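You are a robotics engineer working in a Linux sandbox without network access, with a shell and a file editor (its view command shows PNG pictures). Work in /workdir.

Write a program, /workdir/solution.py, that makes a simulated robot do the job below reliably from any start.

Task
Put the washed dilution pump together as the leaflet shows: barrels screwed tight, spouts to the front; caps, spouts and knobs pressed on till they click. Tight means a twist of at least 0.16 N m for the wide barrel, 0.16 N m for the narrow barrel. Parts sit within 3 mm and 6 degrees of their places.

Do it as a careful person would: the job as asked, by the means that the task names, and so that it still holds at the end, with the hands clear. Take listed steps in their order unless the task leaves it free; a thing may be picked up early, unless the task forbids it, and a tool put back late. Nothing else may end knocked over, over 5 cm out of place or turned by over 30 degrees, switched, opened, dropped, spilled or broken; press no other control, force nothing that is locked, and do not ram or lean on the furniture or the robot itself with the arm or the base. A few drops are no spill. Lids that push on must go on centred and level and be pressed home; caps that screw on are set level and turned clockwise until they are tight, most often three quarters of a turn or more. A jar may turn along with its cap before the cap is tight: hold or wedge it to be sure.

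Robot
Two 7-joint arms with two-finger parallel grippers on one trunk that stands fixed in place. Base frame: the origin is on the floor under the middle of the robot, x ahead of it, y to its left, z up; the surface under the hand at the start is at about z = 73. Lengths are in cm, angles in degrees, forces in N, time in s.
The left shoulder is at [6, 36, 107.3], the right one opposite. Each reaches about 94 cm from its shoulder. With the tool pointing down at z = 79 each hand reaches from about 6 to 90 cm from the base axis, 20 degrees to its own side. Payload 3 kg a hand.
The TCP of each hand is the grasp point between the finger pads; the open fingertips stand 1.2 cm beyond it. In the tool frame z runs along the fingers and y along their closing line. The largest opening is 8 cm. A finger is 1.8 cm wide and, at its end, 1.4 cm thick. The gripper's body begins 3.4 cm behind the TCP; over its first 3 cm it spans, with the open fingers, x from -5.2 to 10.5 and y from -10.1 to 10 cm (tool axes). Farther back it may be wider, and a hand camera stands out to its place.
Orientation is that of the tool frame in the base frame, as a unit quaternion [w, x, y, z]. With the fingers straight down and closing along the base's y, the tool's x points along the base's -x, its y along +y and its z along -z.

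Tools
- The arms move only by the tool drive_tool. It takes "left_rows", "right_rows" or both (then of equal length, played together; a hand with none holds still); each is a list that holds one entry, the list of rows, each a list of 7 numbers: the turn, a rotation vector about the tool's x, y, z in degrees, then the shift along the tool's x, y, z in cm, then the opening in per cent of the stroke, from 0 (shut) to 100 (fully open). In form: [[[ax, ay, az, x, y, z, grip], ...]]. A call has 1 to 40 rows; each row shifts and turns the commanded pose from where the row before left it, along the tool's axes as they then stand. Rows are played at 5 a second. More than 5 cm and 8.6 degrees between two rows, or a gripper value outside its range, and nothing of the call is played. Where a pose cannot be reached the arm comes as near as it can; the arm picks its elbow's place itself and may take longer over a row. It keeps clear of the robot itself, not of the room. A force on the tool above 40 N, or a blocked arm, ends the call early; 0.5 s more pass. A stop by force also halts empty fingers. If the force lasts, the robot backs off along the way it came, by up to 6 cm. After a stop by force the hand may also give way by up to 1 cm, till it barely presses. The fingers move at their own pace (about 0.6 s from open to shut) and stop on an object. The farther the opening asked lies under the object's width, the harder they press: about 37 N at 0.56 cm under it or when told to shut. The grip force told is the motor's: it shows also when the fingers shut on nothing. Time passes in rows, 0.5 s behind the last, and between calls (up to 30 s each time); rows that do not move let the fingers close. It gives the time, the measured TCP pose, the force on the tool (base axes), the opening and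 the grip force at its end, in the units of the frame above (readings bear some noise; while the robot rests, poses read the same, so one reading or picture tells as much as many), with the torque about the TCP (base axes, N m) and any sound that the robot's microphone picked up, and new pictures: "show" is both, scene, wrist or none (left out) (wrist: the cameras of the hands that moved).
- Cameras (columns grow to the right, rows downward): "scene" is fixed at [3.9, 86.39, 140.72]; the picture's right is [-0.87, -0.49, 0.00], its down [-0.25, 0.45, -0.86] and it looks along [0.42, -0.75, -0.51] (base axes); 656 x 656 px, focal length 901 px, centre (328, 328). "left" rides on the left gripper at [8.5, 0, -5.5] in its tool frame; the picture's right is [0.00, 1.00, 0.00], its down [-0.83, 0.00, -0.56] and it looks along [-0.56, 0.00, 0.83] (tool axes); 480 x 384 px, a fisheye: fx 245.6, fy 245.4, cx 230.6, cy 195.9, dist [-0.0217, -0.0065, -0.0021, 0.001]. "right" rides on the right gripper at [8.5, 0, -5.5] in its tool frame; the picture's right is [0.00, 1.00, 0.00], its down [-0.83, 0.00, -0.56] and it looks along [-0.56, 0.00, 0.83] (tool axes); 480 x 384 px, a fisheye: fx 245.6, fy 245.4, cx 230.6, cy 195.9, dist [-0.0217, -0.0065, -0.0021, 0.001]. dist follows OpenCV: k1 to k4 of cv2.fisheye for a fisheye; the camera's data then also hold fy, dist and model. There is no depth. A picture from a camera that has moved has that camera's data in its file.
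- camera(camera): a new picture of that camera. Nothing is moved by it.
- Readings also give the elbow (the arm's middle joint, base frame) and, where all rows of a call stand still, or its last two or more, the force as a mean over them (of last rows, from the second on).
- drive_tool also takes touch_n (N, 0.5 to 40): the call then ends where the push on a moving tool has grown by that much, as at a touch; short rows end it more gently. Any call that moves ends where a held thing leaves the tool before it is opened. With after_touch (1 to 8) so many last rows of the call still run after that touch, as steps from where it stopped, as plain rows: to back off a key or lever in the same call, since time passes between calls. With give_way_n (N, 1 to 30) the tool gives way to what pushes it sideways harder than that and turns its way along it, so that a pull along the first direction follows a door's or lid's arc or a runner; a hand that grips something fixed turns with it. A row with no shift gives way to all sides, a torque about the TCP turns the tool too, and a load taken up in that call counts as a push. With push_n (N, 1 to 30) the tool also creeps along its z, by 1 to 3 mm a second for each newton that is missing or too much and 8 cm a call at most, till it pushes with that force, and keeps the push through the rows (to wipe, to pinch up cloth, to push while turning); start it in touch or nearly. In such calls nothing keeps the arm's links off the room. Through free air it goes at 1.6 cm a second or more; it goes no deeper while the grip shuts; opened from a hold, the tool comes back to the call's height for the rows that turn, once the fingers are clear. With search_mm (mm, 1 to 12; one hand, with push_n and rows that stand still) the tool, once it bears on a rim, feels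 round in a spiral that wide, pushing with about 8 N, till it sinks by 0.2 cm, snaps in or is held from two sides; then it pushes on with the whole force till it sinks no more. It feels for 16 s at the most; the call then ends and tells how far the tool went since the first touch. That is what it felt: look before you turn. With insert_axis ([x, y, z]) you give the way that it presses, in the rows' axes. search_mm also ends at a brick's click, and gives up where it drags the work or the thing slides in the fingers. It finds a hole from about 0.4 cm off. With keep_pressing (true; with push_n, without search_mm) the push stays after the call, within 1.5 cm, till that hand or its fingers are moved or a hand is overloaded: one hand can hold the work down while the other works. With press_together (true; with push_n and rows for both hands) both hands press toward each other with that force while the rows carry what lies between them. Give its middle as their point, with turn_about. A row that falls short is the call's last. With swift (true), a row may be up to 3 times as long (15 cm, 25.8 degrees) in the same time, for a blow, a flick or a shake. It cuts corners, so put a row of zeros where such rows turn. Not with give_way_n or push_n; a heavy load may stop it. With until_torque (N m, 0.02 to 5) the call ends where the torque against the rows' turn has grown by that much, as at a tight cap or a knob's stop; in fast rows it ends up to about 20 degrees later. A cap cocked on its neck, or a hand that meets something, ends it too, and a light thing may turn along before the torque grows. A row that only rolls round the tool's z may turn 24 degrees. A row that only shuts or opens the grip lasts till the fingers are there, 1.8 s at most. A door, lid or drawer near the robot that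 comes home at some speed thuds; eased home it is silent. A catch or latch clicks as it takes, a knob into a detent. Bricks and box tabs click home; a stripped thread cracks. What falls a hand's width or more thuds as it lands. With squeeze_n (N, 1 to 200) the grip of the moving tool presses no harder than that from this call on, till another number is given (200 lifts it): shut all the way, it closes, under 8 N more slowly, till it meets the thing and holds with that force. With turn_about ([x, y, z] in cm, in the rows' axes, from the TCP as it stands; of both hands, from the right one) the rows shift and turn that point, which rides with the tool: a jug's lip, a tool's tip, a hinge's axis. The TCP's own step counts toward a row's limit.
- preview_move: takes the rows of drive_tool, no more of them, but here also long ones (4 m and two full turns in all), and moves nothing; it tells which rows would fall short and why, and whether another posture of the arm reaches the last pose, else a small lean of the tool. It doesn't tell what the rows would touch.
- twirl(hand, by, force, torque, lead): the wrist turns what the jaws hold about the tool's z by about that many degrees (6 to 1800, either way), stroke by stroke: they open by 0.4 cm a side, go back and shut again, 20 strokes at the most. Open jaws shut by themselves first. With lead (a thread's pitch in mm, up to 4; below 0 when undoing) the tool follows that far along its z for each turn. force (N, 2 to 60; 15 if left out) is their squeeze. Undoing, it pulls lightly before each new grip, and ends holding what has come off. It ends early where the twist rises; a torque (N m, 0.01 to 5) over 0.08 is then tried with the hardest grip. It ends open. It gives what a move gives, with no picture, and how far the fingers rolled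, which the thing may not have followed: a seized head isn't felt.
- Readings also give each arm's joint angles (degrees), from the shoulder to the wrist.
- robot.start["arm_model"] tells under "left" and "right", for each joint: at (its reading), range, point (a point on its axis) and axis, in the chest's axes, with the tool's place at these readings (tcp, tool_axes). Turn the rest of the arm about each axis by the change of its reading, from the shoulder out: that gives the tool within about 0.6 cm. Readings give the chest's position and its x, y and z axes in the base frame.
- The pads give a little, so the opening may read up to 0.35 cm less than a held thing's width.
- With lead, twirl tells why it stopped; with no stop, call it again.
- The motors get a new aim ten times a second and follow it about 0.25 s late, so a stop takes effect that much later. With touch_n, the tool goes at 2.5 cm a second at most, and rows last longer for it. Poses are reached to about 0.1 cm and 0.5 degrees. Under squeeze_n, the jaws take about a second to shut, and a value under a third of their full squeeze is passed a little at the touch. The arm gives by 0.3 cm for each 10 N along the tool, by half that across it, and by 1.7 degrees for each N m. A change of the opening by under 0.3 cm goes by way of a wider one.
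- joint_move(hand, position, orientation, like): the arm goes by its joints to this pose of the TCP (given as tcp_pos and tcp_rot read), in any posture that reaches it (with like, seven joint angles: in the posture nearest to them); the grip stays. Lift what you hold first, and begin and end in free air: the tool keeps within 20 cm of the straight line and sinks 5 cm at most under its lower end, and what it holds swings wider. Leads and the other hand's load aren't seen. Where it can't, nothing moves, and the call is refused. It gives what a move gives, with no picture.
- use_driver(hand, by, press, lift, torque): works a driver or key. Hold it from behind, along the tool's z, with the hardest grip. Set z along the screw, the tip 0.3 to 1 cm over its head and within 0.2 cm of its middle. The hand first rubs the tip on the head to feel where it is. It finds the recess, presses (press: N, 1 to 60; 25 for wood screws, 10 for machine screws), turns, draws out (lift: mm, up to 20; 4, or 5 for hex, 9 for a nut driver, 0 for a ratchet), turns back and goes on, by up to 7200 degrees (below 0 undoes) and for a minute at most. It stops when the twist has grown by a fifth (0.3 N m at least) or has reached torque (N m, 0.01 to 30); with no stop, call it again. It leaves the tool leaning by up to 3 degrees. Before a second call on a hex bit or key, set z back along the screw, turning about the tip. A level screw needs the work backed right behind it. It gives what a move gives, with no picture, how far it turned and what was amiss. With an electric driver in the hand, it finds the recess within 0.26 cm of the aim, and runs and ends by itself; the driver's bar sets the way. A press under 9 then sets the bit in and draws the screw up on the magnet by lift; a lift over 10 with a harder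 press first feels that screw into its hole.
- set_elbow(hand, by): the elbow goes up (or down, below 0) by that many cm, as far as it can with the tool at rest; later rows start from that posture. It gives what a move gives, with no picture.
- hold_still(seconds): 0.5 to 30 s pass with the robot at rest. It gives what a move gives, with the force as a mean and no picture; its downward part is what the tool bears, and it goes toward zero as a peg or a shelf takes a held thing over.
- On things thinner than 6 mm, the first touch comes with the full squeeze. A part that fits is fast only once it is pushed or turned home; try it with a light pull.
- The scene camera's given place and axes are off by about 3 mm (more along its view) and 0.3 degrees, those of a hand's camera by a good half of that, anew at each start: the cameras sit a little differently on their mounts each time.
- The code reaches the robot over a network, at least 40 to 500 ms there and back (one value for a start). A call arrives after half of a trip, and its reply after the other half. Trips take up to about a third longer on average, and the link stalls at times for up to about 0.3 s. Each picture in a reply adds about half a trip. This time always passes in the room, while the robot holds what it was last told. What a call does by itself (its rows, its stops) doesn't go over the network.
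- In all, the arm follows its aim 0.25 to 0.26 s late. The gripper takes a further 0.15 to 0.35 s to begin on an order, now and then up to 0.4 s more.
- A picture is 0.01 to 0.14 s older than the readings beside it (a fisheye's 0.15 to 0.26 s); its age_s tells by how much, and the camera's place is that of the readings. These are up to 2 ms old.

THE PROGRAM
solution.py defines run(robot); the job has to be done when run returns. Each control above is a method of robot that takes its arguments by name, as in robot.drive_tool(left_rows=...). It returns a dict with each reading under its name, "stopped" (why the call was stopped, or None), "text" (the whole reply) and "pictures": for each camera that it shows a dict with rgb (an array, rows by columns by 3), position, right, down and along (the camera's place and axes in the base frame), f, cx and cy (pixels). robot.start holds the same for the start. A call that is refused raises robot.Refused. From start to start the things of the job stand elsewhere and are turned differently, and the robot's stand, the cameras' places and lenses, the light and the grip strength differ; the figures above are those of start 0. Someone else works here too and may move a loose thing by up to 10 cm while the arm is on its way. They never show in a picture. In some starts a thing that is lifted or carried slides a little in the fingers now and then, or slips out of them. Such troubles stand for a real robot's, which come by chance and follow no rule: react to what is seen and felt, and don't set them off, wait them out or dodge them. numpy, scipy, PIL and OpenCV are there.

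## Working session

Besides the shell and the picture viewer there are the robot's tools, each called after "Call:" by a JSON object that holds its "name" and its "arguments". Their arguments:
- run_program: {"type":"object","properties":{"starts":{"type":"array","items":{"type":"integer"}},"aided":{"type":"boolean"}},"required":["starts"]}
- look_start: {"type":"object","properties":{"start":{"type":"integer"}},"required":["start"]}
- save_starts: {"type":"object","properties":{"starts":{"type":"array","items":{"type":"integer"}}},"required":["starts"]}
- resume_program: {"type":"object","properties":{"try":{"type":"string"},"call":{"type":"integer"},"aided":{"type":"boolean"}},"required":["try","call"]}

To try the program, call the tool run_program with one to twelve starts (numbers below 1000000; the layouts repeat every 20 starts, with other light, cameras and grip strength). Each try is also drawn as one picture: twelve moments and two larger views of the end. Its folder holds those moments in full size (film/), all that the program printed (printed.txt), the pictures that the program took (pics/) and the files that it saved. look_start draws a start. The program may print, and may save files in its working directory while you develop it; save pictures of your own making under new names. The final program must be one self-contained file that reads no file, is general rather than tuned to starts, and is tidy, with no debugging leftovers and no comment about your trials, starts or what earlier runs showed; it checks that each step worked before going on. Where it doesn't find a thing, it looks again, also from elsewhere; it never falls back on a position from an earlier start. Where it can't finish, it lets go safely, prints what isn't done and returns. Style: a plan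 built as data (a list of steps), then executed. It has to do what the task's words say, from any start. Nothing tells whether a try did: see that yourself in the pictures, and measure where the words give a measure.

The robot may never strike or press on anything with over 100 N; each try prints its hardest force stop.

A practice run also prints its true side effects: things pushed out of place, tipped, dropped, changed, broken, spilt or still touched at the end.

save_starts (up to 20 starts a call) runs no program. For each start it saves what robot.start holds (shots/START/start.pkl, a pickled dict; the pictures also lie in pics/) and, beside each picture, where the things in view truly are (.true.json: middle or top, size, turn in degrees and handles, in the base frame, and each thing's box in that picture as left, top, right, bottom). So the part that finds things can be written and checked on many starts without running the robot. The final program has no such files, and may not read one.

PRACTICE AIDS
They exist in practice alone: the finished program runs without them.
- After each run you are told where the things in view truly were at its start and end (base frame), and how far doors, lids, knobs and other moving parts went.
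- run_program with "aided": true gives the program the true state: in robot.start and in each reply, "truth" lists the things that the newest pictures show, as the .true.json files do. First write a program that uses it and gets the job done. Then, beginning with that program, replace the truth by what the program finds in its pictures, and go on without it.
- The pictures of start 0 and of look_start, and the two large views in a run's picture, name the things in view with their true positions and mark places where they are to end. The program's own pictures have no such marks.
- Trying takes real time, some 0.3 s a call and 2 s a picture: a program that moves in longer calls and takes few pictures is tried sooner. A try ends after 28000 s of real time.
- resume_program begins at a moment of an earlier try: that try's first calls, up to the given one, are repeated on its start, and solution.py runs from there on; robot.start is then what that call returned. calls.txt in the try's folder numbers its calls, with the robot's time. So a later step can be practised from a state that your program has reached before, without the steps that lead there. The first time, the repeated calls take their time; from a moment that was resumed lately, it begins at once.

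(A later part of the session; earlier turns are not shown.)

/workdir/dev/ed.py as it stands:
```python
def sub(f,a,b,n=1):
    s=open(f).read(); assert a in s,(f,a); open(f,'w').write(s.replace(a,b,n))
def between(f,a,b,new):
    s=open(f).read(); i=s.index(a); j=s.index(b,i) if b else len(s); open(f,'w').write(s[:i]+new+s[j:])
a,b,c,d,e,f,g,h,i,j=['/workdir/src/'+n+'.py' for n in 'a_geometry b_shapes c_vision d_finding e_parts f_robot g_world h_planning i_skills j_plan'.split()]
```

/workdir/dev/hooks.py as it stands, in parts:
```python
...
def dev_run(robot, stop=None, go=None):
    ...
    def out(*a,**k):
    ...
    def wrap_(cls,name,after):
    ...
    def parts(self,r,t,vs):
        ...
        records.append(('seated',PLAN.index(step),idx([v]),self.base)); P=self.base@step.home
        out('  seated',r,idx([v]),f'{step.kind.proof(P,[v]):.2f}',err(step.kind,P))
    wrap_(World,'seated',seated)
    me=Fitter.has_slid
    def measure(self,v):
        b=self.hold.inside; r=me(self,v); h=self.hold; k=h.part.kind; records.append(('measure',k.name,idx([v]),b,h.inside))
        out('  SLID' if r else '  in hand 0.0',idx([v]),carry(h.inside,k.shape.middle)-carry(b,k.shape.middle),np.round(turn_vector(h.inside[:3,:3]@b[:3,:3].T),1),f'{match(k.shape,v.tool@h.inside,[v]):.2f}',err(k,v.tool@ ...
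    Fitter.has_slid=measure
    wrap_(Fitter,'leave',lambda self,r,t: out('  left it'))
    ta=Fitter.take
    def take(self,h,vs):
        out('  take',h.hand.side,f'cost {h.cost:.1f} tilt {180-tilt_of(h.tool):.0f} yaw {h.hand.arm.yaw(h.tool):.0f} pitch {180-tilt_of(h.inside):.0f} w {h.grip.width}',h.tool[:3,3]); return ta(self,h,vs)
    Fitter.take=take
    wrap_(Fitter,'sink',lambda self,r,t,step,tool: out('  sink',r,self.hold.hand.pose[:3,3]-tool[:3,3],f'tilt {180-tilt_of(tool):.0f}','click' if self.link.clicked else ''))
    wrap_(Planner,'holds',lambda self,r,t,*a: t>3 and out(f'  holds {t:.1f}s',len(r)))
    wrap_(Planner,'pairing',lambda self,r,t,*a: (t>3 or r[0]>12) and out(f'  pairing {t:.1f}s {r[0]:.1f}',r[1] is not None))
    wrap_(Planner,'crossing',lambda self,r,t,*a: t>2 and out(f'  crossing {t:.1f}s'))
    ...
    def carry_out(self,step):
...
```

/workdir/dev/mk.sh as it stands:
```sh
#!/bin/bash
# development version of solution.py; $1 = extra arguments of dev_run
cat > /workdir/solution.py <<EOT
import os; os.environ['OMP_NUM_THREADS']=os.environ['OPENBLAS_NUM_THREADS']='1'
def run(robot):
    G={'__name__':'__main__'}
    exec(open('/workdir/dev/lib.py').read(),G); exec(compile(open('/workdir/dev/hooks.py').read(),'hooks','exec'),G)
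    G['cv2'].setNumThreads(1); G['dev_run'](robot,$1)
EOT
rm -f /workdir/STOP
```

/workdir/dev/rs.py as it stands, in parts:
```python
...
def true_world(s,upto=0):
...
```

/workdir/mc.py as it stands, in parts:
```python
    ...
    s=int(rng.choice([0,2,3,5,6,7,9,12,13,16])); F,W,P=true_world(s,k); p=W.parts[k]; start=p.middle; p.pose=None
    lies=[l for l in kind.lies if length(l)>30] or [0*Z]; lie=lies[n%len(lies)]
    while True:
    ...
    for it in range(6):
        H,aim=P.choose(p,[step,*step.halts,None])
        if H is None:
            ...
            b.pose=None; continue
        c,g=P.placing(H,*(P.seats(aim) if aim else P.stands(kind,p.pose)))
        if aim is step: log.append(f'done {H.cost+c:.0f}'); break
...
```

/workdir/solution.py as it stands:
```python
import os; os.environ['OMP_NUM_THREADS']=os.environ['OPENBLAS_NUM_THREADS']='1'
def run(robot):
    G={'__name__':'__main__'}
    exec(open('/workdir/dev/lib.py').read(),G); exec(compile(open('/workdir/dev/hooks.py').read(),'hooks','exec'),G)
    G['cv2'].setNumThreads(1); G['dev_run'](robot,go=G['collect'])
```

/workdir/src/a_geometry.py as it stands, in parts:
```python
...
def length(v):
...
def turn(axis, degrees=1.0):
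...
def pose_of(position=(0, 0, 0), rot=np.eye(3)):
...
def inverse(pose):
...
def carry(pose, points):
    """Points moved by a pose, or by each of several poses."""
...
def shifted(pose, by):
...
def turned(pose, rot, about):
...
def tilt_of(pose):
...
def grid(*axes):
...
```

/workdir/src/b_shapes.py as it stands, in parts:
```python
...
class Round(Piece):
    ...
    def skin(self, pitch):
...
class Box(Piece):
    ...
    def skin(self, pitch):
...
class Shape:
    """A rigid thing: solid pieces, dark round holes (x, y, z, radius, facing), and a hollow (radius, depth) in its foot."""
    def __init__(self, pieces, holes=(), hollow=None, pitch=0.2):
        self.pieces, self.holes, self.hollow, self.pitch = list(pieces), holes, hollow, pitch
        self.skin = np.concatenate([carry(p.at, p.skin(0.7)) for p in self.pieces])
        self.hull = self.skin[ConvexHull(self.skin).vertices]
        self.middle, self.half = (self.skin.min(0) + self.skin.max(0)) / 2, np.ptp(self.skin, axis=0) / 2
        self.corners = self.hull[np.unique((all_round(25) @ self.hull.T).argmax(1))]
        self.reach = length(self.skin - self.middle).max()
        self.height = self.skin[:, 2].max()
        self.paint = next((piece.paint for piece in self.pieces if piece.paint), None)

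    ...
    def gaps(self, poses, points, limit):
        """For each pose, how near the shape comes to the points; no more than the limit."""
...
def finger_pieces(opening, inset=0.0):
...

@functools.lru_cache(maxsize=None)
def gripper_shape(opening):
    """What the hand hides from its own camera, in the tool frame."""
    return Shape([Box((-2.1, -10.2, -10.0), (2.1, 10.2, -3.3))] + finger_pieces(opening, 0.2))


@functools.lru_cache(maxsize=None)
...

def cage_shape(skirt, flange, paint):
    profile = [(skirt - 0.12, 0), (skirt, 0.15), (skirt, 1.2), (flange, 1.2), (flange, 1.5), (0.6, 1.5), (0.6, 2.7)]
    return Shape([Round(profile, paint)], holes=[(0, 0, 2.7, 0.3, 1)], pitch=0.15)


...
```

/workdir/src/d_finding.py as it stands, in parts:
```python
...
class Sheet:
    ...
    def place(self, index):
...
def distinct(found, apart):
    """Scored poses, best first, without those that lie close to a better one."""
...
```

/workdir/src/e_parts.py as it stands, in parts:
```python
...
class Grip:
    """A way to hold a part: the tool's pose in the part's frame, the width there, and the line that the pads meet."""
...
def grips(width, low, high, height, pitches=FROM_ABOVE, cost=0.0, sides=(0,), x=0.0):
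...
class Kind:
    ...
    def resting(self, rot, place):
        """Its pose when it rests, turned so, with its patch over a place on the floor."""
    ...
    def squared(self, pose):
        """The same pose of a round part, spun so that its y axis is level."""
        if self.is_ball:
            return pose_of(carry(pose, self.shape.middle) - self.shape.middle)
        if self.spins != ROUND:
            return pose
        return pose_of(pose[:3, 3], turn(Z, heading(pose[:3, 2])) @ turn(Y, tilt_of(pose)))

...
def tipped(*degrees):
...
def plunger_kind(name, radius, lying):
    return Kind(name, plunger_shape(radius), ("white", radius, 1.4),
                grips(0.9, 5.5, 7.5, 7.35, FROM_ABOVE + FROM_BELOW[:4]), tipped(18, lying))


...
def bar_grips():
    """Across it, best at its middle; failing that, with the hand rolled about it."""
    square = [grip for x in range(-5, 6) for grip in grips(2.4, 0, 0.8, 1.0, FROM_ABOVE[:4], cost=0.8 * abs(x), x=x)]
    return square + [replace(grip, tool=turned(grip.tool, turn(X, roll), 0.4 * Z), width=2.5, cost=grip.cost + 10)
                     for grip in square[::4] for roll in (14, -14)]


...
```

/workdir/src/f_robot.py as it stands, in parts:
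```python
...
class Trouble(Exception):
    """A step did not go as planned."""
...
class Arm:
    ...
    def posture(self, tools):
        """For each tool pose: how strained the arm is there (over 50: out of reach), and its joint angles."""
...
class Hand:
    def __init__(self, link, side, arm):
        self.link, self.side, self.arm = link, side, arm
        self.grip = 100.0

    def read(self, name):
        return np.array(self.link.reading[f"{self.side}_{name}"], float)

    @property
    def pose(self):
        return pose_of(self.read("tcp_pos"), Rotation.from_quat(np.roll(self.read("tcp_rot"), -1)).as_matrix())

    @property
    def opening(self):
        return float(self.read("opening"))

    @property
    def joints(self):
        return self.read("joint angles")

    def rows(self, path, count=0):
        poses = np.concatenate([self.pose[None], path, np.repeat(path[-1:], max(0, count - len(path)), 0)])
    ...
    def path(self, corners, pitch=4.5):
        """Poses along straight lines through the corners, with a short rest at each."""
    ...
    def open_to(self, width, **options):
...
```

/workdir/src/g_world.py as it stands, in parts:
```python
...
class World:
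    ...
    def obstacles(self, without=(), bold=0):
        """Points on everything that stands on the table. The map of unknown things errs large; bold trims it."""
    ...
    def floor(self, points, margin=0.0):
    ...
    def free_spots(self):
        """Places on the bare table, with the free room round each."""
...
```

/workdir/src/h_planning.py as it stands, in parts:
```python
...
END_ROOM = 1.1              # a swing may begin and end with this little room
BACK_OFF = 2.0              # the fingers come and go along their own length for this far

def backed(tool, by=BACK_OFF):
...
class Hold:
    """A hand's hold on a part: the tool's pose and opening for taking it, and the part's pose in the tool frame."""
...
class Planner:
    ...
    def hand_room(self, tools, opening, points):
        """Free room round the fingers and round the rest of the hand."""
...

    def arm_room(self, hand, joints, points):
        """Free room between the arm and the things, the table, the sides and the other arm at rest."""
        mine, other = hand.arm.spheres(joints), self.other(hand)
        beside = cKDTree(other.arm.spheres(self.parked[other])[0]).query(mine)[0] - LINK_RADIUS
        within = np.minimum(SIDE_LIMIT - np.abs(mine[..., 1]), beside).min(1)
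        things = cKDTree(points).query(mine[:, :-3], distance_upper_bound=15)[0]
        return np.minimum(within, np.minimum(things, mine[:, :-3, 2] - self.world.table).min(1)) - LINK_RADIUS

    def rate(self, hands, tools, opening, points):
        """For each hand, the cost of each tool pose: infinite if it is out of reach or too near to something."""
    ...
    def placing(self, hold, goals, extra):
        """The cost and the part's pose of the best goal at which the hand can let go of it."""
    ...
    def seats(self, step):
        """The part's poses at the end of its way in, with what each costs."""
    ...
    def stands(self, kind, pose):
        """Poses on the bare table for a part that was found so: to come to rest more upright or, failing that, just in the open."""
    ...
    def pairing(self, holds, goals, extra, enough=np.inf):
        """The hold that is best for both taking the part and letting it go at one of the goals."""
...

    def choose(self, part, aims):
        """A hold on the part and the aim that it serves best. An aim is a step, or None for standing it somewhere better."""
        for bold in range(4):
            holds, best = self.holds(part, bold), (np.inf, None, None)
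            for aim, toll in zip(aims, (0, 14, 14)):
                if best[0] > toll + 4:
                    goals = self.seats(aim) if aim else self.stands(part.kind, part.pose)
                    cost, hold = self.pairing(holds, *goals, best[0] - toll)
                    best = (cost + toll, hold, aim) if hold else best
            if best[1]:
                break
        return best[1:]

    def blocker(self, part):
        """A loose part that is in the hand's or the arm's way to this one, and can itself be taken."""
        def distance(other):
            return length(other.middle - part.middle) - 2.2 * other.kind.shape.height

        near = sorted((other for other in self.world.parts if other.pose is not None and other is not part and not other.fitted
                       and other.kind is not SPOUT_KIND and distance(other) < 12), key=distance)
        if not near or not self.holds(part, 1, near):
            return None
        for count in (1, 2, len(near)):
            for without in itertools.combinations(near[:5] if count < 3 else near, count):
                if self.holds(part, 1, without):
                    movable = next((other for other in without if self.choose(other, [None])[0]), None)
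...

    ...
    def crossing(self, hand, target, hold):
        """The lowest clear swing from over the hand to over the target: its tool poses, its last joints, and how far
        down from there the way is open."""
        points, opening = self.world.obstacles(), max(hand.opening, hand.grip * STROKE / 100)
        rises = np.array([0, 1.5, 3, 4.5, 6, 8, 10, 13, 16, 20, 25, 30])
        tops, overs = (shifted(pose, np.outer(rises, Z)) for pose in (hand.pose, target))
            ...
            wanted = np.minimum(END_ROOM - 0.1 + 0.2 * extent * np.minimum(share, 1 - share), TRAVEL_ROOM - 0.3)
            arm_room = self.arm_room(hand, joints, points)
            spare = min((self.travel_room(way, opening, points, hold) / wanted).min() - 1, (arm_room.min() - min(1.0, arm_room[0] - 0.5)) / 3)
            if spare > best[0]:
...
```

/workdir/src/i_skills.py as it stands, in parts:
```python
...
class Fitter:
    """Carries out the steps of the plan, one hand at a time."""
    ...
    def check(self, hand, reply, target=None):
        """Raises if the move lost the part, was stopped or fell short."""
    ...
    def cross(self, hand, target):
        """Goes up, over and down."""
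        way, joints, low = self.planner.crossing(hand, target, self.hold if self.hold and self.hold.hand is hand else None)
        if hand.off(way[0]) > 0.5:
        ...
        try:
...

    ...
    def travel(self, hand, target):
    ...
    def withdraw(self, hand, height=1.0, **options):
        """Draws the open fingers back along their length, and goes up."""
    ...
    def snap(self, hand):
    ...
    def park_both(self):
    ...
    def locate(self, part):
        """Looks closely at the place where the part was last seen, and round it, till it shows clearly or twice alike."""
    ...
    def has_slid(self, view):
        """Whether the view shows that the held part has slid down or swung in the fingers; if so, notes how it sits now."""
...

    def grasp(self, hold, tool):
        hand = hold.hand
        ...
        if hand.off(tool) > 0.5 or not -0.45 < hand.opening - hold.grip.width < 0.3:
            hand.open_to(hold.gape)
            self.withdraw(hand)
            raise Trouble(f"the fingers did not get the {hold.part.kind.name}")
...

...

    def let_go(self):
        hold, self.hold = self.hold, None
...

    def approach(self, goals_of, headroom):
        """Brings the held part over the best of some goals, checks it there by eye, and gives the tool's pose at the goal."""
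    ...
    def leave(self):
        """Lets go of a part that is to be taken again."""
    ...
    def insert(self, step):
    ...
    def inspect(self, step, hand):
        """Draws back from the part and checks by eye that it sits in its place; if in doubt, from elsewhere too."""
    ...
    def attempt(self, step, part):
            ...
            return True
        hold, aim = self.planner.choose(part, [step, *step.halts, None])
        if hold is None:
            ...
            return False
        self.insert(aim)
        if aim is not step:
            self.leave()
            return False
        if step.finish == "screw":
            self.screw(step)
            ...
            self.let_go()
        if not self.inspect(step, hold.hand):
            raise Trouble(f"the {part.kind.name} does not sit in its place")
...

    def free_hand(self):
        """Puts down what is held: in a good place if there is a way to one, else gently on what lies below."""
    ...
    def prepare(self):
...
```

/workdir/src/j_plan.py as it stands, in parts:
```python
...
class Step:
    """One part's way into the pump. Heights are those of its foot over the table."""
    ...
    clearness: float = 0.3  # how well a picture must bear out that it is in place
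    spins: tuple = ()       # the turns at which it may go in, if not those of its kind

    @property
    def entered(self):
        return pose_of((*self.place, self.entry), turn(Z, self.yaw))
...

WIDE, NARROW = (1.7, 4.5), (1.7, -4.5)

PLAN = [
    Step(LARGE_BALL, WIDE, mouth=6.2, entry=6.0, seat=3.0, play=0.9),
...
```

```bash
cd /workdir; export OMP_NUM_THREADS=1; timeout 200 python3 ts.py 12 13 16 > /dev/null 2>&1 & (timeout 560 python3 mc.py 1 6 4 5 6 7 10 11 > /tmp/o1.txt 2>&1 &  timeout 560 python3 mc.py 2 6 8 9 2 3 13 > /tmp/o2.txt 2>&1; wait); cat /tmp/o1.txt /tmp/o2.txt
```

```text
wide barrel 6 [63.  4.] T92 ['done 7'] 2s
wide barrel 7 [64.  7.] T180 ['96>92', '92>92', 'done 14'] 39s
wide barrel 12 [65. 10.] T92 ['done 11'] 2s
wide barrel 7 [63.  7.] T180 ['96>92', '92>92', 'done 7'] 35s
wide barrel 2 [67. 15.] T92 ['done 12'] 2s
wide barrel 5 [59. 10.] T180 ['96>92', 'done 7'] 32s
narrow barrel 2 [ 81. -11.] T92 ['NONE narrow plunger', '92>92', 'done 13'] 31s
narrow barrel 9 [ 84. -15.] T180 ['104>92', '92>92', '92>92', '92>92', 'done 17'] 24s
narrow barrel 12 [ 76. -17.] T92 ['92>92', '92>92', '92>92', '92>92', '92>92', '92>92'] 17s
narrow barrel 9 [66. -9.] T180 ['104>92', '92>92', '92>92', '92>92', 'done 17'] 33s
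narrow barrel 3 [ 84. -21.] T92 ['92>92', 'done 11'] 6s
narrow barrel 3 [ 84. -17.] T180 ['112>92', 'done 14'] 10s
wide plunger 12 [35. 37.] T102 ['done 9'] 1s
wide plunger 12 [34. 36.] T102 ['done 11'] 1s
wide plunger 2 [52. 19.] T102 ['done 9'] 1s
wide plunger 2 [47. 23.] T102 ['102>102', 'done 13'] 22s
wide plunger 12 [42. 28.] T102 ['done 13'] 14s
wide plunger 7 [57. 27.] T102 ['102>102', 'done 10'] 4s
narrow plunger 0 [ 65. -19.] T96 ['96>96', 'done 12'] 12s
narrow plunger 9 [ 64. -17.] T96 ['done 14'] 1s
narrow plunger 16 [ 78. -16.] T96 ['96>96', 'done 12'] 6s
narrow plunger 3 [ 80. -21.] T96 ['96>96', 'done 12'] 2s
narrow plunger 12 [ 64. -15.] T96 ['96>96', '96>96', '96>96', '96>96', 'done 14'] 60s
narrow plunger 16 [ 76. -20.] T96 ['96>96', 'done 11'] 2s
spout 2 [63. 19.] T90 ['halt 27', 'done 12'] 3s
spout 5 [74. -7.] T90 ['done 18'] 6s
spout 6 [59. 15.] T90 ['halt 33', 'done 26'] 3s
spout 7 [61. 14.] T90 ['halt 21', 'done 12'] 4s
spout 13 [64. 13.] T90 ['halt 29', 'done 13'] 3s
spout 7 [65. 23.] T90 ['moved', 'halt 28', 'done 12'] 4s
spout 5 [59. 24.] T90 ['halt 21', 'done 14'] 3s
spout 16 [67. 15.] T90 ['halt 27', 'halt 25', 'done 6'] 7s
spout 9 [70. -8.] T90 ['moved', 'halt 22', 'done 13'] 4s
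spout 12 [68. -7.] T90 ['moved', 'moved', 'moved', 'moved', 'moved', 'moved'] 16s
spout 12 [70. -8.] T90 ['halt 20', 'done 10'] 3s
spout 6 [ 70. -17.] T90 ['moved', 'moved', 'moved', 'moved', 'moved', 'moved'] 11s
blue cap 13 [79.  1.] T90 ['done 17'] 1s
blue cap 3 [64.  9.] T180 ['180>180', '180>180', '180>180', '180>180', '180>180', '180>180'] 50s
blue cap 3 [59.  8.] T90 ['done 11'] 2s
blue cap 2 [51. 21.] T180 ['180>180', '180>180', '180>180', '180>180', '180>180', '180>180'] 62s
blue cap 7 [40. 37.] T90 ['done 13'] 2s
blue cap 9 [74. 12.] T180 ['180>180', '180>180', '180>180', '180>180', '180>180', '180>180'] 40s
orange cap 3 [ 82. -31.] T90 ['NONE None'] 4s
orange cap 2 [ 56. -21.] T180 ['180>180', '180>180', '180>180', '180>180', '180>180', '180>180'] 41s
orange cap 9 [ 64. -11.] T90 ['90>90', 'done 7'] 4s
orange cap 7 [72.  2.] T180 ['180>180', '180>180', '180>180', '180>180', '180>180', '180>180'] 38s
orange cap 6 [81. -2.] T90 ['90>90', 'done 6'] 3s
orange cap 0 [67. -1.] T180 ['180>180', '180>180', '180>180', '180>180', '180>180', '180>180'] 36s
blue cage 0 [40.  5.] T58 ['done 8'] 2s
blue cage 3 [60. 29.] T128 ['80>58', 'done 4'] 8s
blue cage 7 [42.  5.] T180 ['136>128', '88>58', 'done 13'] 19s
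blue cage 6 [48. 20.] T58 ['done 6'] 2s
blue cage 0 [41.  6.] T128 ['80>58', 'done 9'] 11s
blue cage 16 [43. 30.] T180 ['136>128', '72>58', 'done 4'] 21s
orange cage 9 [64. -2.] T68 ['68>66', 'done 6'] 10s
orange cage 5 [68.  2.] T108 ['80>66', 'done 10'] 6s
orange cage 5 [74.  3.] T180 ['136>110', '64>66', 'done 10'] 29s
orange cage 7 [ 74. -16.] T68 ['68>66', 'done 8'] 4s
orange cage 3 [82. -1.] T108 ['72>66', 'done 4'] 23s
orange cage 12 [ 54. -27.] T180 ['136>110', '80>66', 'done 10'] 20s
knob 13 [70. -7.] T83 ['done 19'] 12s
knob 3 [62.  8.] T140 ['112>90', 'done 6'] 8s
knob 3 [57.  9.] T180 ['112>90', 'done 6'] 7s
knob 16 [79.  7.] T83 ['done 10'] 0s
knob 6 [81.  5.] T140 ['done 27'] 19s
knob 3 [52.  4.] T180 ['112>90', 'done 6'] 6s
```

```bash
cd /workdir; cp -r src /tmp/src_bak6; cat > /tmp/e7.py <<'EOF'
exec(open('/workdir/dev/ed.py').read())
sub(b,'''def cage_shape(''','''@functools.lru_cache(maxsize=None)
def whole_hand(opening):
    return Shape(HAND.pieces + finger_pieces(opening))


def cage_shape(''')
sub(h,'''BACK_OFF = 2.0  ''','''APART = 14.0                # hands that pass a part come and go along their own length for this far
BACK_OFF = 2.0  ''')
sub(h,'''    def arm_room(self, hand, joints, points):
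        """Free room between the arm and the things, the table, the sides and the other arm at rest."""
        mine, other = hand.arm.spheres(joints), self.other(hand)
        beside = cKDTree(other.arm.spheres(self.parked[other])[0]).query(mine)[0] - LINK_RADIUS''','''    def arm_room(self, hand, joints, points, other_parks=True):
        """Free room between the arm and the things, the table, the sides and the other arm."""
        mine, other = hand.arm.spheres(joints), self.other(hand)
        beside = cKDTree(other.arm.spheres(self.parked[other] if other_parks else other.joints[None])[0]).query(mine)[0] - LINK_RADIUS''')
sub(h,'arm_room = self.arm_room(hand, joints, points)\n            spare','arm_room = self.arm_room(hand, joints, points, other_parks=False)\n            spare')
sub(h,'''        points, opening = self.world.obstacles(), max(hand.opening, hand.grip * STROKE / 100)
''','''        points, opening, other = self.world.obstacles(), max(hand.opening, hand.grip * STROKE / 100), self.other(hand)
        if hold and hold.hand is other:
            held = carry(hold.inside, hold.part.kind.shape.skin)
            points, hold = np.vstack([points, carry(other.pose, np.vstack([whole_hand(STROKE).skin[::4], held]))]), None
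''')
sub(i,'''self.planner.crossing(hand, target, self.hold if self.hold and self.hold.hand is hand else None)''','''self.planner.crossing(hand, target, self.hold)''')
between(h,'    def choose(','    def blocker(','''    def takers(self, hand, part, step):
        """The holds with which the hand, if it were given the part, would best put it in its place."""
        holds = [Hold(hand, part, grip, None, grip.opening, inverse(grip.tool), grip.cost)
                 for grip in sorted(part.kind.grips, key=lambda grip: grip.cost)[:14] if tilt_of(grip.tool) > 130]
        holds = [replace(hold, cost=hold.cost + self.placing(hold, *self.seats(step))[0]) for hold in holds]
        return sorted((hold for hold in holds if np.isfinite(hold.cost)), key=lambda hold: hold.cost)

    def meeting(self, giver, between):
        """The cost and the pose of the giver's tool at which the other hand can best come to this pose in its frame."""
        pair, inward = (giver, self.other(giver)), giver.arm.hand
        lean, aim, roll = grid(np.arange(0, 91, 15), np.arange(-15, 46, 30), np.arange(0, 360, 30)).T
        tools = pose_of((45, 0, self.world.table + 22), turn(Z, inward * (90 - aim)) @ turn(Y, -lean) @ DOWN @ turn(Z, roll))
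        tools = tools[(tilt_of(tools @ between) > 80) & (inward * (tools @ between)[:, 1, 2] < 0.1)]
        if not len(tools):
            return np.inf, None
        strain = sum(hand.arm.posture(poses)[0] for hand, poses in zip(pair, (tools, tools @ between)))
        shifts = grid((-4, 4, 12), (-6, 6), (-5, 1, 8))
        tools = shifted(tools[np.argsort(strain)[:5], None], shifts).reshape(-1, 4, 4)
        costs, points, spheres = 0.2 * (tools[:, 2, 3] - tools[:, 2, 3].min()), self.world.obstacles(), []
        for hand, poses in zip(pair, (tools, tools @ between)):
            costs += sum(self.rate([hand], backed(poses, by), STROKE, points)[hand] for by in (0, APART)) / 4
            costs[np.minimum(*self.hand_room(poses, STROKE, points)) < TRAVEL_ROOM] = np.inf
            spheres.append(hand.arm.spheres(hand.arm.posture(poses)[1])[:, :-3])
        costs[length(spheres[0][:, None] - spheres[1][:, :, None]).min((1, 2)) < 2 * LINK_RADIUS + 5] = np.inf
        return costs.min(), tools[costs.argmin()]

    def relay(self, hold, takers, enough=np.inf):
        """The cost of passing the part to the other hand, the tool's pose for giving it, and the hold of the hand that takes it."""
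        giving, best, tries = whole_hand(round(hold.grip.opening, 1)).skin, (enough, None, None), 0
        giving, backs = giving[length(giving) < 16], np.array([0, 1.5, 4])[:, None]
        for taker in takers:
            if taker.cost > best[0] - 2 or tries > 2:
                break
            inside = taker.inside @ pose_of(rot=turn(Z, taker.grip.spins or taker.part.kind.spins))
            between = hold.inside @ inverse(inside)
            ways = np.concatenate([backed(between, backs), shifted(between, backs[1:, None] * Z)])
            room = whole_hand(round(taker.gape, 1)).gaps(ways.reshape(-1, 4, 4), giving, 1.5).reshape(ways.shape[:2]).min(0)
            for k in np.argsort(-room)[:2] if room.max() > 0.3 else ():
                cost, tool = self.meeting(hold.hand, between[k]) if room[k] > 0.3 else (np.inf, None)
                cost, tries = cost + taker.cost + 3 * (1.5 - room[k]), tries + 1
                if cost < best[0]:
                    best = cost, tool, replace(taker, tool=tool @ between[k], inside=inside[k])
        return best

    def relaying(self, holds, step, enough):
        """The hold that is best for both taking the part and passing it on."""
        best, takers = (enough, None), functools.cache(lambda hand: self.takers(self.other(hand), holds[0].part, step))
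        for hold in holds[:12]:
            if hold.cost < best[0] - 4:
                cost, _, taker = self.relay(hold, takers(hold.hand), best[0] - hold.cost)
                best = (hold.cost + cost, hold) if taker else best
        return best

    def choose(self, part, aims):
        """A hold on the part and the aim that it serves best. An aim is a step, or None for standing it somewhere better."""
        for bold in range(4):
            holds, best = self.holds(part, bold), (np.inf, None, None)
            for aim in aims:
                toll = aim.toll if aim else 14
                if best[0] > toll + 4:
                    if aim and aim.relayed:
                        cost, hold = self.relaying(holds, aim, best[0] - toll)
                    else:
                        cost, hold = self.pairing(holds, *(self.seats(aim) if aim else self.stands(part.kind, part.pose)), best[0] - toll)
                    best = (cost + toll, hold, aim) if hold else best
            if best[1]:
                break
        return best[1:]

''')
between(j,'''    @property
    def halts(''','''

WIDE, NARROW''','''    @property
    def ways(self):
        """The step itself and its detours. A spout can't stand by itself; to be gripped anew, it is stood loosely in its hole."""
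        loosely = replace(self, entry=self.entry + 0.4, finish="rest", play=0.01, spins=tuple(range(-105, 106, 15)), toll=14)
        return [self] + [replace(self, relayed=True, toll=5)] * (self.kind.shape.reach > 1.7) + [loosely] * (self.kind is SPOUT_KIND)
''')
sub(j,'''if not those of its kind
''','''if not those of its kind
    relayed: bool = False   # whether one hand fetches the part and the other puts it in
    toll: float = 0.0       # the cost of a detour
''')
sub(i,'[step, *step.halts, None]','[*step.ways, None]')
sub(i,'''        self.insert(aim)
        if aim is not step:
            self.leave()
            return False
''','''        if aim.relayed:
            self.pass_on(step)
            aim = step
        self.insert(aim)
        if aim is not step:
            self.leave()
            return False
        hand = self.hold.hand
''')
sub(i,'self.inspect(step, hold.hand)','self.inspect(step, hand)')
sub(i,'def grasp(self, hold, tool):','def grasp(self, hold, tool, height=1.0):')
sub(i,'''            hand.open_to(hold.gape)
            self.withdraw(hand)''','''            hand.open_to(hold.gape)
            self.withdraw(hand, height)''')
sub(i,'''    def let_go(self):''','''    def pass_on(self, step):
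        """Gives the held part to the other hand, which grips it as the step needs."""
        giver, hand = self.hold, self.planner.other(self.hold.hand)
        takers = self.planner.takers(hand, giver.part, step)
        for _ in range(3):
            _, tool, taker = self.planner.relay(giver, takers)
            if taker is None:
                raise Trouble(f"the {step.kind.name} can't be passed on as it is held")
            self.travel(giver.hand, tool)
            views = [self.snap(giver.hand)]
            self.check(giver.hand, {})
            if not self.has_slid(views[0]):
                break
        pose, hand.grip = giver.hand.pose @ giver.inside, 100 * taker.gape / STROKE
        self.cross(hand, backed(pose @ inverse(taker.inside), APART))
        try:
            views += self.link.views(hand.go(backed(pose @ inverse(taker.inside), 6), pitch=1.5, show="wrist"))
            pose = fit(step.kind.shape, pose, views, (0.15, 0.15, 0.15, 2, 2, 2), windows=(4, 3, 2, 1.5))
            self.grasp(taker, pose @ inverse(taker.inside), height=0)
            giver.hand.open_to(giver.grip.opening, rows=2)
        finally:
            empty = self.planner.other(self.hold.hand)
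            empty.go(backed(empty.pose, 3), pitch=0.7, rest=0)
            empty.go(backed(empty.pose, APART - 3), pitch=2.0)
            self.check(self.hold.hand, {})

    def let_go(self):''')
sub(e,'''FROM_ABOVE + FROM_BELOW[:4]), tipped(18, lying))''','''FROM_ABOVE + FROM_BELOW[:4])
                + grips(0.9, 2.5, 4.0, 3.2, FROM_BELOW[:8]), tipped(18, lying))''')
sub(e,'''    return square + [replace(grip, tool=turned(grip.tool, turn(X, roll), 0.4 * Z), width=2.5, cost=grip.cost + 10)
                     for grip in square[::4] for roll in (14, -14)]''','''    rolled = [replace(grip, tool=turned(grip.tool, turn(X, roll), 0.4 * Z), width=2.5, cost=grip.cost + 10)
              for grip in square[::4] for roll in (14, -14)]
    flat = [Grip(pose_of((x, 0, 0.4), turn(X, roll) @ DOWN @ turn(Y, pitch)) @ pose_of(-0.5 * Z), 0.8, np.array([(x, 0, 0.4)]), 8)
            for x in (-6.2, 6.2) for roll in (90, -90) for pitch in FROM_ABOVE[:5]]
    return square + rolled + flat''')
sub(e,'''"""Across it, best at its middle; failing that, with the hand rolled about it."""''','''"""Across it, best at its middle; failing that, with the hand rolled about it, or by the faces of one end."""''')
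sub(e,'''        """The same pose of a round part, spun so that its y axis is level."""''','''        """The same pose, as far as the part's symmetry allows with z up and with its y axis level."""
        if self.shape is BAR and tilt_of(pose) > 90:
            return pose @ pose_of(BAR.height * Z, turn(X, 180))''')
for t in ('mc.py','t.py'): sub('/workdir/'+t,'[step,*step.halts,None]','[*step.ways,None]')
sub('/workdir/mc.py','''        c,g=P.placing(H''','''        if aim and aim.relayed:
            c,T,K=P.relay(H,P.takers(P.other(H.hand),p,step)); log.append(f'RELAY {H.cost:.0f}+{c:.0f} {H.hand.side} {T[:3,3]} tilts {180-tilt_of(T):.0f} {180-tilt_of(K.tool):.0f} pitch {180-tilt_of(H.inside):.0f} {180-tilt_of(K.inside):.0f}'); break
        c,g=P.placing(H''')
sub('/workdir/mc.py',"or [0*Z]","or [90*X]")
EOF
python3 /tmp/e7.py;  export OMP_NUM_THREADS=1; (timeout 560 python3 mc.py 1 6 4 5 6 7 10 11 > /tmp/o1.txt 2>&1 &  timeout 560 python3 mc.py 2 6 8 9 12 > /tmp/o2.txt 2>&1; wait); cat /tmp/o1.txt /tmp/o2.txt
```

```text
Traceback (most recent call last):
  File "/workdir/mc.py", line 15, in <module>
    H,aim=P.choose(p,[*step.ways,None])
                       ^^^^^^^^^
  File "/workdir/src/j_plan.py", line 37, in ways
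    return [self] + [replace(self, relayed=True, toll=5)] * (self.kind.shape.reach > 1.7) + [loosely] * (self.kind is SPOUT_KIND)
                    ~~~~~~~~~~~~~~~~~~~~~~~~~~~~~~~~~~~~~~^~~~~~~~~~~~~~~~~~~~~~~~~~~~~~~
TypeError: can't multiply sequence by non-int of type 'numpy.bool'
Traceback (most recent call last):
  File "/workdir/mc.py", line 15, in <module>
    H,aim=P.choose(p,[*step.ways,None])
                       ^^^^^^^^^
  File "/workdir/src/j_plan.py", line 37, in ways
    return [self] + [replace(self, relayed=True, toll=5)] * (self.kind.shape.reach > 1.7) + [loosely] * (self.kind is SPOUT_KIND)
                    ~~~~~~~~~~~~~~~~~~~~~~~~~~~~~~~~~~~~~~^~~~~~~~~~~~~~~~~~~~~~~~~~~~~~~
TypeError: can't multiply sequence by non-int of type 'numpy.bool'
```

```bash
cd /workdir; python3 - <<'EOF'
exec(open('/workdir/dev/ed.py').read())
sub(b,'self.reach = length(self.skin - self.middle).max()','self.reach = float(length(self.skin - self.middle).max())')
EOF
export OMP_NUM_THREADS=1; (timeout 560 python3 mc.py 1 6 4 5 6 7 10 11 > /tmp/o1.txt 2>&1 &  timeout 560 python3 mc.py 2 6 8 9 12 > /tmp/o2.txt 2>&1; wait); cat /tmp/o1.txt /tmp/o2.txt
```

```text
wide barrel 6 [63.  4.] T92 ['done 7'] 1s
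wide barrel 7 [64.  7.] T180 ['RELAY 6+3 left [57.    6.   95.98] tilts 90 90 pitch 180 0'] 3s
wide barrel 12 [65. 10.] T92 ['done 11'] 1s
wide barrel 7 [63.  7.] T180 ['RELAY 6+3 left [57.    6.   95.98] tilts 90 90 pitch 180 0'] 3s
wide barrel 2 [67. 15.] T92 ['done 12'] 1s
wide barrel 5 [59. 10.] T180 ['RELAY 6+3 left [49.    6.   95.99] tilts 90 90 pitch 180 0'] 3s
narrow barrel 2 [ 81. -11.] T92 ['RELAY 16+1 right [49.    6.   89.99] tilts 15 90 pitch 90 15'] 7s
narrow barrel 9 [ 84. -15.] T180 ['RELAY 7+4 right [49.   -6.   95.99] tilts 75 92 pitch 165 0'] 4s
narrow barrel 12 [ 76. -17.] T92 ['RELAY 8+2 right [41.    6.   90.02] tilts 15 90 pitch 90 15'] 4s
narrow barrel 9 [66. -9.] T180 ['RELAY 7+4 right [57.   -6.   95.99] tilts 75 92 pitch 165 0'] 5s
narrow barrel 3 [ 84. -21.] T92 ['RELAY 15+3 right [49.    6.   89.98] tilts 15 90 pitch 92 15'] 11s
narrow barrel 3 [ 84. -17.] T180 ['RELAY 7+4 right [57.   -6.   95.98] tilts 75 92 pitch 165 0'] 4s
wide plunger 12 [35. 37.] T102 ['done 9'] 2s
wide plunger 12 [34. 36.] T102 ['done 11'] 2s
wide plunger 2 [52. 19.] T102 ['done 9'] 2s
wide plunger 2 [47. 23.] T102 ['RELAY 7+3 left [49.    6.   89.99] tilts 75 30 pitch 105 0'] 5s
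wide plunger 12 [42. 28.] T102 ['RELAY 7+2 left [41.   -6.   96.02] tilts 15 77 pitch 90 0'] 7s
wide plunger 7 [57. 27.] T102 ['RELAY 13+3 left [57.    6.   89.98] tilts 75 30 pitch 105 0'] 4s
narrow plunger 0 [ 65. -19.] T96 ['RELAY 7+7 right [41.  6. 90.] tilts 15 82 pitch 96 15'] 13s
narrow plunger 9 [ 64. -17.] T96 ['done 14'] 1s
narrow plunger 16 [ 78. -16.] T96 ['RELAY 7+2 right [41.    6.   90.02] tilts 15 77 pitch 90 0'] 4s
narrow plunger 3 [ 80. -21.] T96 ['RELAY 11+2 right [41.    6.   89.98] tilts 15 77 pitch 90 0'] 6s
narrow plunger 12 [ 64. -15.] T96 ['RELAY 8+6 right [41.    6.   90.02] tilts 15 82 pitch 96 0'] 15s
narrow plunger 16 [ 76. -20.] T96 ['RELAY 7+3 right [49.    6.   90.02] tilts 15 90 pitch 105 0'] 4s
spout 2 [63. 19.] T90 ['RELAY 9+5 left [41.    6.   89.99] tilts 60 37 pitch 90 22'] 2s
spout 5 [74. -7.] T90 ['done 18'] 6s
spout 6 [59. 15.] T90 ['RELAY 9+6 left [57.    6.   90.02] tilts 60 37 pitch 90 22'] 2s
spout 7 [61. 14.] T90 ['RELAY 11+5 right [41.   -6.   89.98] tilts 60 58 pitch 90 22'] 3s
spout 13 [64. 13.] T90 ['RELAY 9+5 left [57.  6. 90.] tilts 75 17 pitch 90 22'] 2s
spout 7 [65. 23.] T90 ['RELAY 9+7 left [41.   -6.   95.98] tilts 15 76 pitch 90 15'] 3s
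spout 5 [59. 24.] T90 ['RELAY 9+5 left [49.    6.   89.99] tilts 60 33 pitch 90 15'] 2s
spout 16 [67. 15.] T90 ['RELAY 9+6 left [41.   -6.   96.02] tilts 15 76 pitch 90 15'] 3s
spout 9 [70. -8.] T90 ['RELAY 16+8 right [41.    6.   89.99] tilts 15 76 pitch 90 8'] 3s
spout 12 [68. -7.] T90 ['moved', 'RELAY 10+6 right [41.   -6.   90.02] tilts 60 37 pitch 90 22'] 10s
spout 12 [70. -8.] T90 ['RELAY 16+5 left [49.    6.   90.02] tilts 60 33 pitch 90 15'] 4s
spout 6 [ 70. -17.] T90 ['RELAY 15+8 right [57.    6.   90.02] tilts 60 37 pitch 90 22'] 2s
blue cap 13 [79.  1.] T90 ['done 17'] 1s
blue cap 3 [64.  9.] T180 ['RELAY 6+9 left [49.   -6.   89.98] tilts 90 60 pitch 180 45'] 6s
blue cap 3 [59.  8.] T90 ['done 11'] 2s
blue cap 2 [51. 21.] T180 ['RELAY 6+9 left [41.   -6.   89.99] tilts 90 60 pitch 180 45'] 6s
blue cap 7 [40. 37.] T90 ['done 13'] 1s
blue cap 9 [74. 12.] T180 ['RELAY 6+9 left [41.   -6.   89.99] tilts 90 60 pitch 180 45'] 6s
orange cap 3 [ 82. -31.] T90 ['NONE None'] 4s
orange cap 2 [ 56. -21.] T180 ['RELAY 7+9 right [41.   -6.   89.99] tilts 60 93 pitch 180 45'] 3s
orange cap 9 [ 64. -11.] T90 ['RELAY 13+14 right [41.   -6.   89.99] tilts 45 97 pitch 135 15'] 12s
orange cap 7 [72.  2.] T180 ['RELAY 7+8 left [41.   -6.   89.98] tilts 90 69 pitch 165 45'] 4s
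orange cap 6 [81. -2.] T90 ['90>90', 'done 6'] 8s
orange cap 0 [67. -1.] T180 ['RELAY 8+9 left [41. -6. 90.] tilts 90 49 pitch 165 45'] 11s
handle bar 0 [ 67. -15.] T90 ['RELAY 9+0 right [41.  6. 90.] tilts 15 90 pitch 90 0'] 4s
handle bar 3 [ 82. -23.] T90 ['moved', 'RELAY 8+2 right [49.    6.   89.98] tilts 30 76 pitch 90 0'] 7s
handle bar 16 [ 78. -19.] T90 ['RELAY 12+2 right [49.    6.   90.02] tilts 30 76 pitch 90 0'] 4s
handle bar 16 [ 82. -27.] T90 ['RELAY 15+1 right [41.    6.   90.02] tilts 45 69 pitch 90 0'] 4s
handle bar 7 [ 69. -25.] T90 ['RELAY 9+2 right [49.    6.   89.98] tilts 30 76 pitch 90 0'] 4s
handle bar 13 [ 78. -29.] T90 ['RELAY 10+4 right [41. -6. 90.] tilts 0 90 pitch 90 0'] 3s
```

```bash
cd /workdir; cat > /tmp/q.py <<'EOF'
import sys; sys.path.insert(0,'/workdir')
from dev.rs import *
F,W,P=true_world(2,8); p=W.parts[8]; W.put(p,p.kind.resting(turn(Y,180),np.array([51,21,W.floor(np.array([[51,21,0.]]))[0]])))
H=P.holds(p)[0]; print(H.hand.side,H.inside)
for t in P.takers(P.other(H.hand),p,PLAN[8]):
    inside=t.inside@pose_of(rot=turn(Z,ROUND)); between=H.inside@inverse(inside); g=whole_hand(round(H.grip.opening,1)).skin
    room=whole_hand(round(t.gape,1)).gaps(between,g,1.5); print(round(t.cost,1),round(180-tilt_of(t.inside)),room.max(),P.meeting(H.hand,between[room.argmax()])[0])
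EOF
OMP_NUM_THREADS=1 python3 /tmp/q.py
```

```text
left [[ 1.    0.    0.   -0.  ]
 [ 0.    1.    0.    0.  ]
 [-0.    0.    1.   -0.03]
 [ 0.    0.    0.    1.  ]]
6.4 45 1.0411269924860802 2.097900459916191
6.4 45 1.0396198885527304 3.7050203479898993
7.7 30 1.5 1.1732511976396007
7.7 30 1.5 4.660052227139056
8.2 15 1.5 1.2775303390203225
8.2 15 1.5 inf
```

```bash
cd /workdir; cat >> dev/hooks.py <<'EOF'

def tumble(F,part,tilt):
    P,W,kind=F.planner,F.world,part.kind; views=F.locate(part)
    places,room=W.free_spots(); aw=1.5*(12-room).clip(0)+.15*length(places-part.middle)+.6*np.maximum(42-places[:,0],places[:,0]-72).clip(0)+.5*(np.abs(places[:,1])-28).clip(0)
    spots=distinct([(-aw[k],pose_of(places[k])) for k in np.argsort(aw)[:100]],8)[:2]
    axis=X if kind is SPOUT_KIND else Y
    if kind is SPOUT_KIND: tilt=40
    G=[(kind.resting(turn(Z,yaw)@turn(axis,s*tilt),spot[:3,3]+lift*Z),2*lift) for _,spot in spots for yaw in range(0,360,30) for s in (1,-1) for lift in (.5,2,4,6,9)]
    G=np.array([g for g,_ in G]),np.array([c for _,c in G])
    c,hold=P.pairing(P.holds(part),*G)
    if hold is None: print('  no tumble'); return
    F.take(hold,views); F.approach(lambda:G,lambda g:-2); hold.hand.open_to(6); hold.hand.open_to(0); print('  TUMBLED',kind.name); F.check(hold.hand,{})
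def tumbling(spy):
    F=Fitter(spy,PLAN); F.prepare(); W=F.world; relay=int(abs(spy.start['left_tcp_pos'][0]*100))%3>0; print('relay first' if relay else 'direct first')
    if relay:
        ways=Step.ways.fget; Step.ways=property(lambda s:[replace(w,toll=-3) if w.relayed and tilt_of(cur[0].pose)>30 else w for w in ways(s)])
    failed=[]; cur=[None]; at=Fitter.attempt
    def attempt(self,step,part): cur[0]=part; return at(self,step,part)
    Fitter.attempt=attempt
    for k,need in ((4,0),(5,0),(6,4),(7,5),(8,6),(9,7),(10,0),(11,0)):
        step=PLAN[k]; part=next(p for p in W.parts if p.kind is step.kind and not p.fitted)
        if need in failed: failed.append(k); continue
        try: tumble(F,part,125 if k in (8,9) else 80)
        except Trouble as t: print(' ',t)
        F.free_hand()
        for p in W.parts:
            if p is not part and p.kind is part.kind: p.misses=[np.eye(4)]*20
        if F.carry_out(step): print(step.kind.name,'IN PLACE')
        else: print(step.kind.name,'FAILED'); failed.append(k)
        for p in W.parts: p.misses=[]
    F.park_both()
EOF
python3 - <<'EOF'
exec(open('/workdir/dev/ed.py').read())
k='/workdir/dev/hooks.py'
sub(k,"    wrap_(Fitter,'leave'","""    wrap_(Fitter,'pass_on',lambda self,r,t,step: out('  PASSED to',self.hold.hand.side,f'pitch {180-tilt_of(self.hold.inside):.0f} opening {self.hold.hand.opening}'))
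    wrap_(Planner,'choose',lambda self,r,t,part,aims: (t>4 or r[1] is not aims[0]) and out(f'  choose {t:.0f}s','none' if r[0] is None else 'stand' if r[1] is None else 'relay' if r[1].relayed else 'halt' if r[1].toll else 'direct'))
    wrap_(Fitter,'leave'""")
EOF
dev/mk.sh "go=G['tumbling']"; cat dev/lg.sh dev/sp.sh
```

```text
#!/bin/bash
# the unusual lines of a run's log: dev/lg.sh 017_start5 [from-pattern]
grep -vE "calibrate|^ +File|\^|^    |in place$|recognise.* 4 .*err|in hand 0.[012]|sink True|seated True|take .* cost [0-9]\.|holds|pairing" /workdir/runs/$1/log.txt | sed 's/np.float64//g; s/  */ /g' | cut -c1-${2:-170} | awk '{k=$0; sub(/^\[[^]]*\]/,"",k); if(k!=p) print; p=k}'
#!/bin/bash
# calls a..b of a run, short: dev/sp.sh 017_start5 a b
awk -v a=$2 -v b=$3 '$1=="##"{if(on)print;next} {on=($1>=a&&$1<=b); if(on)print}' /workdir/runs/$1/spy.txt | sed -E "s/\[[0-9]+\] //; s/, 'insert_axis': \[[^]]*\]//; s/'position.*'like': \[[^]]*\]//; s/drive_tool //; s/'(left|right)_rows'/n/; s/; the commanded pose.*(got|measured one)//; s/stopped in row ([0-9]+) \((left|right) hand\): the force on the tool changed by as much as was asked/TOUCH \1/; s/the (left|right) tool went since the first touch/went/; s/'//g; s/, /,/g; s/np.float64//g; s/  +/ /g" | cut -c1-${4:-190}
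```

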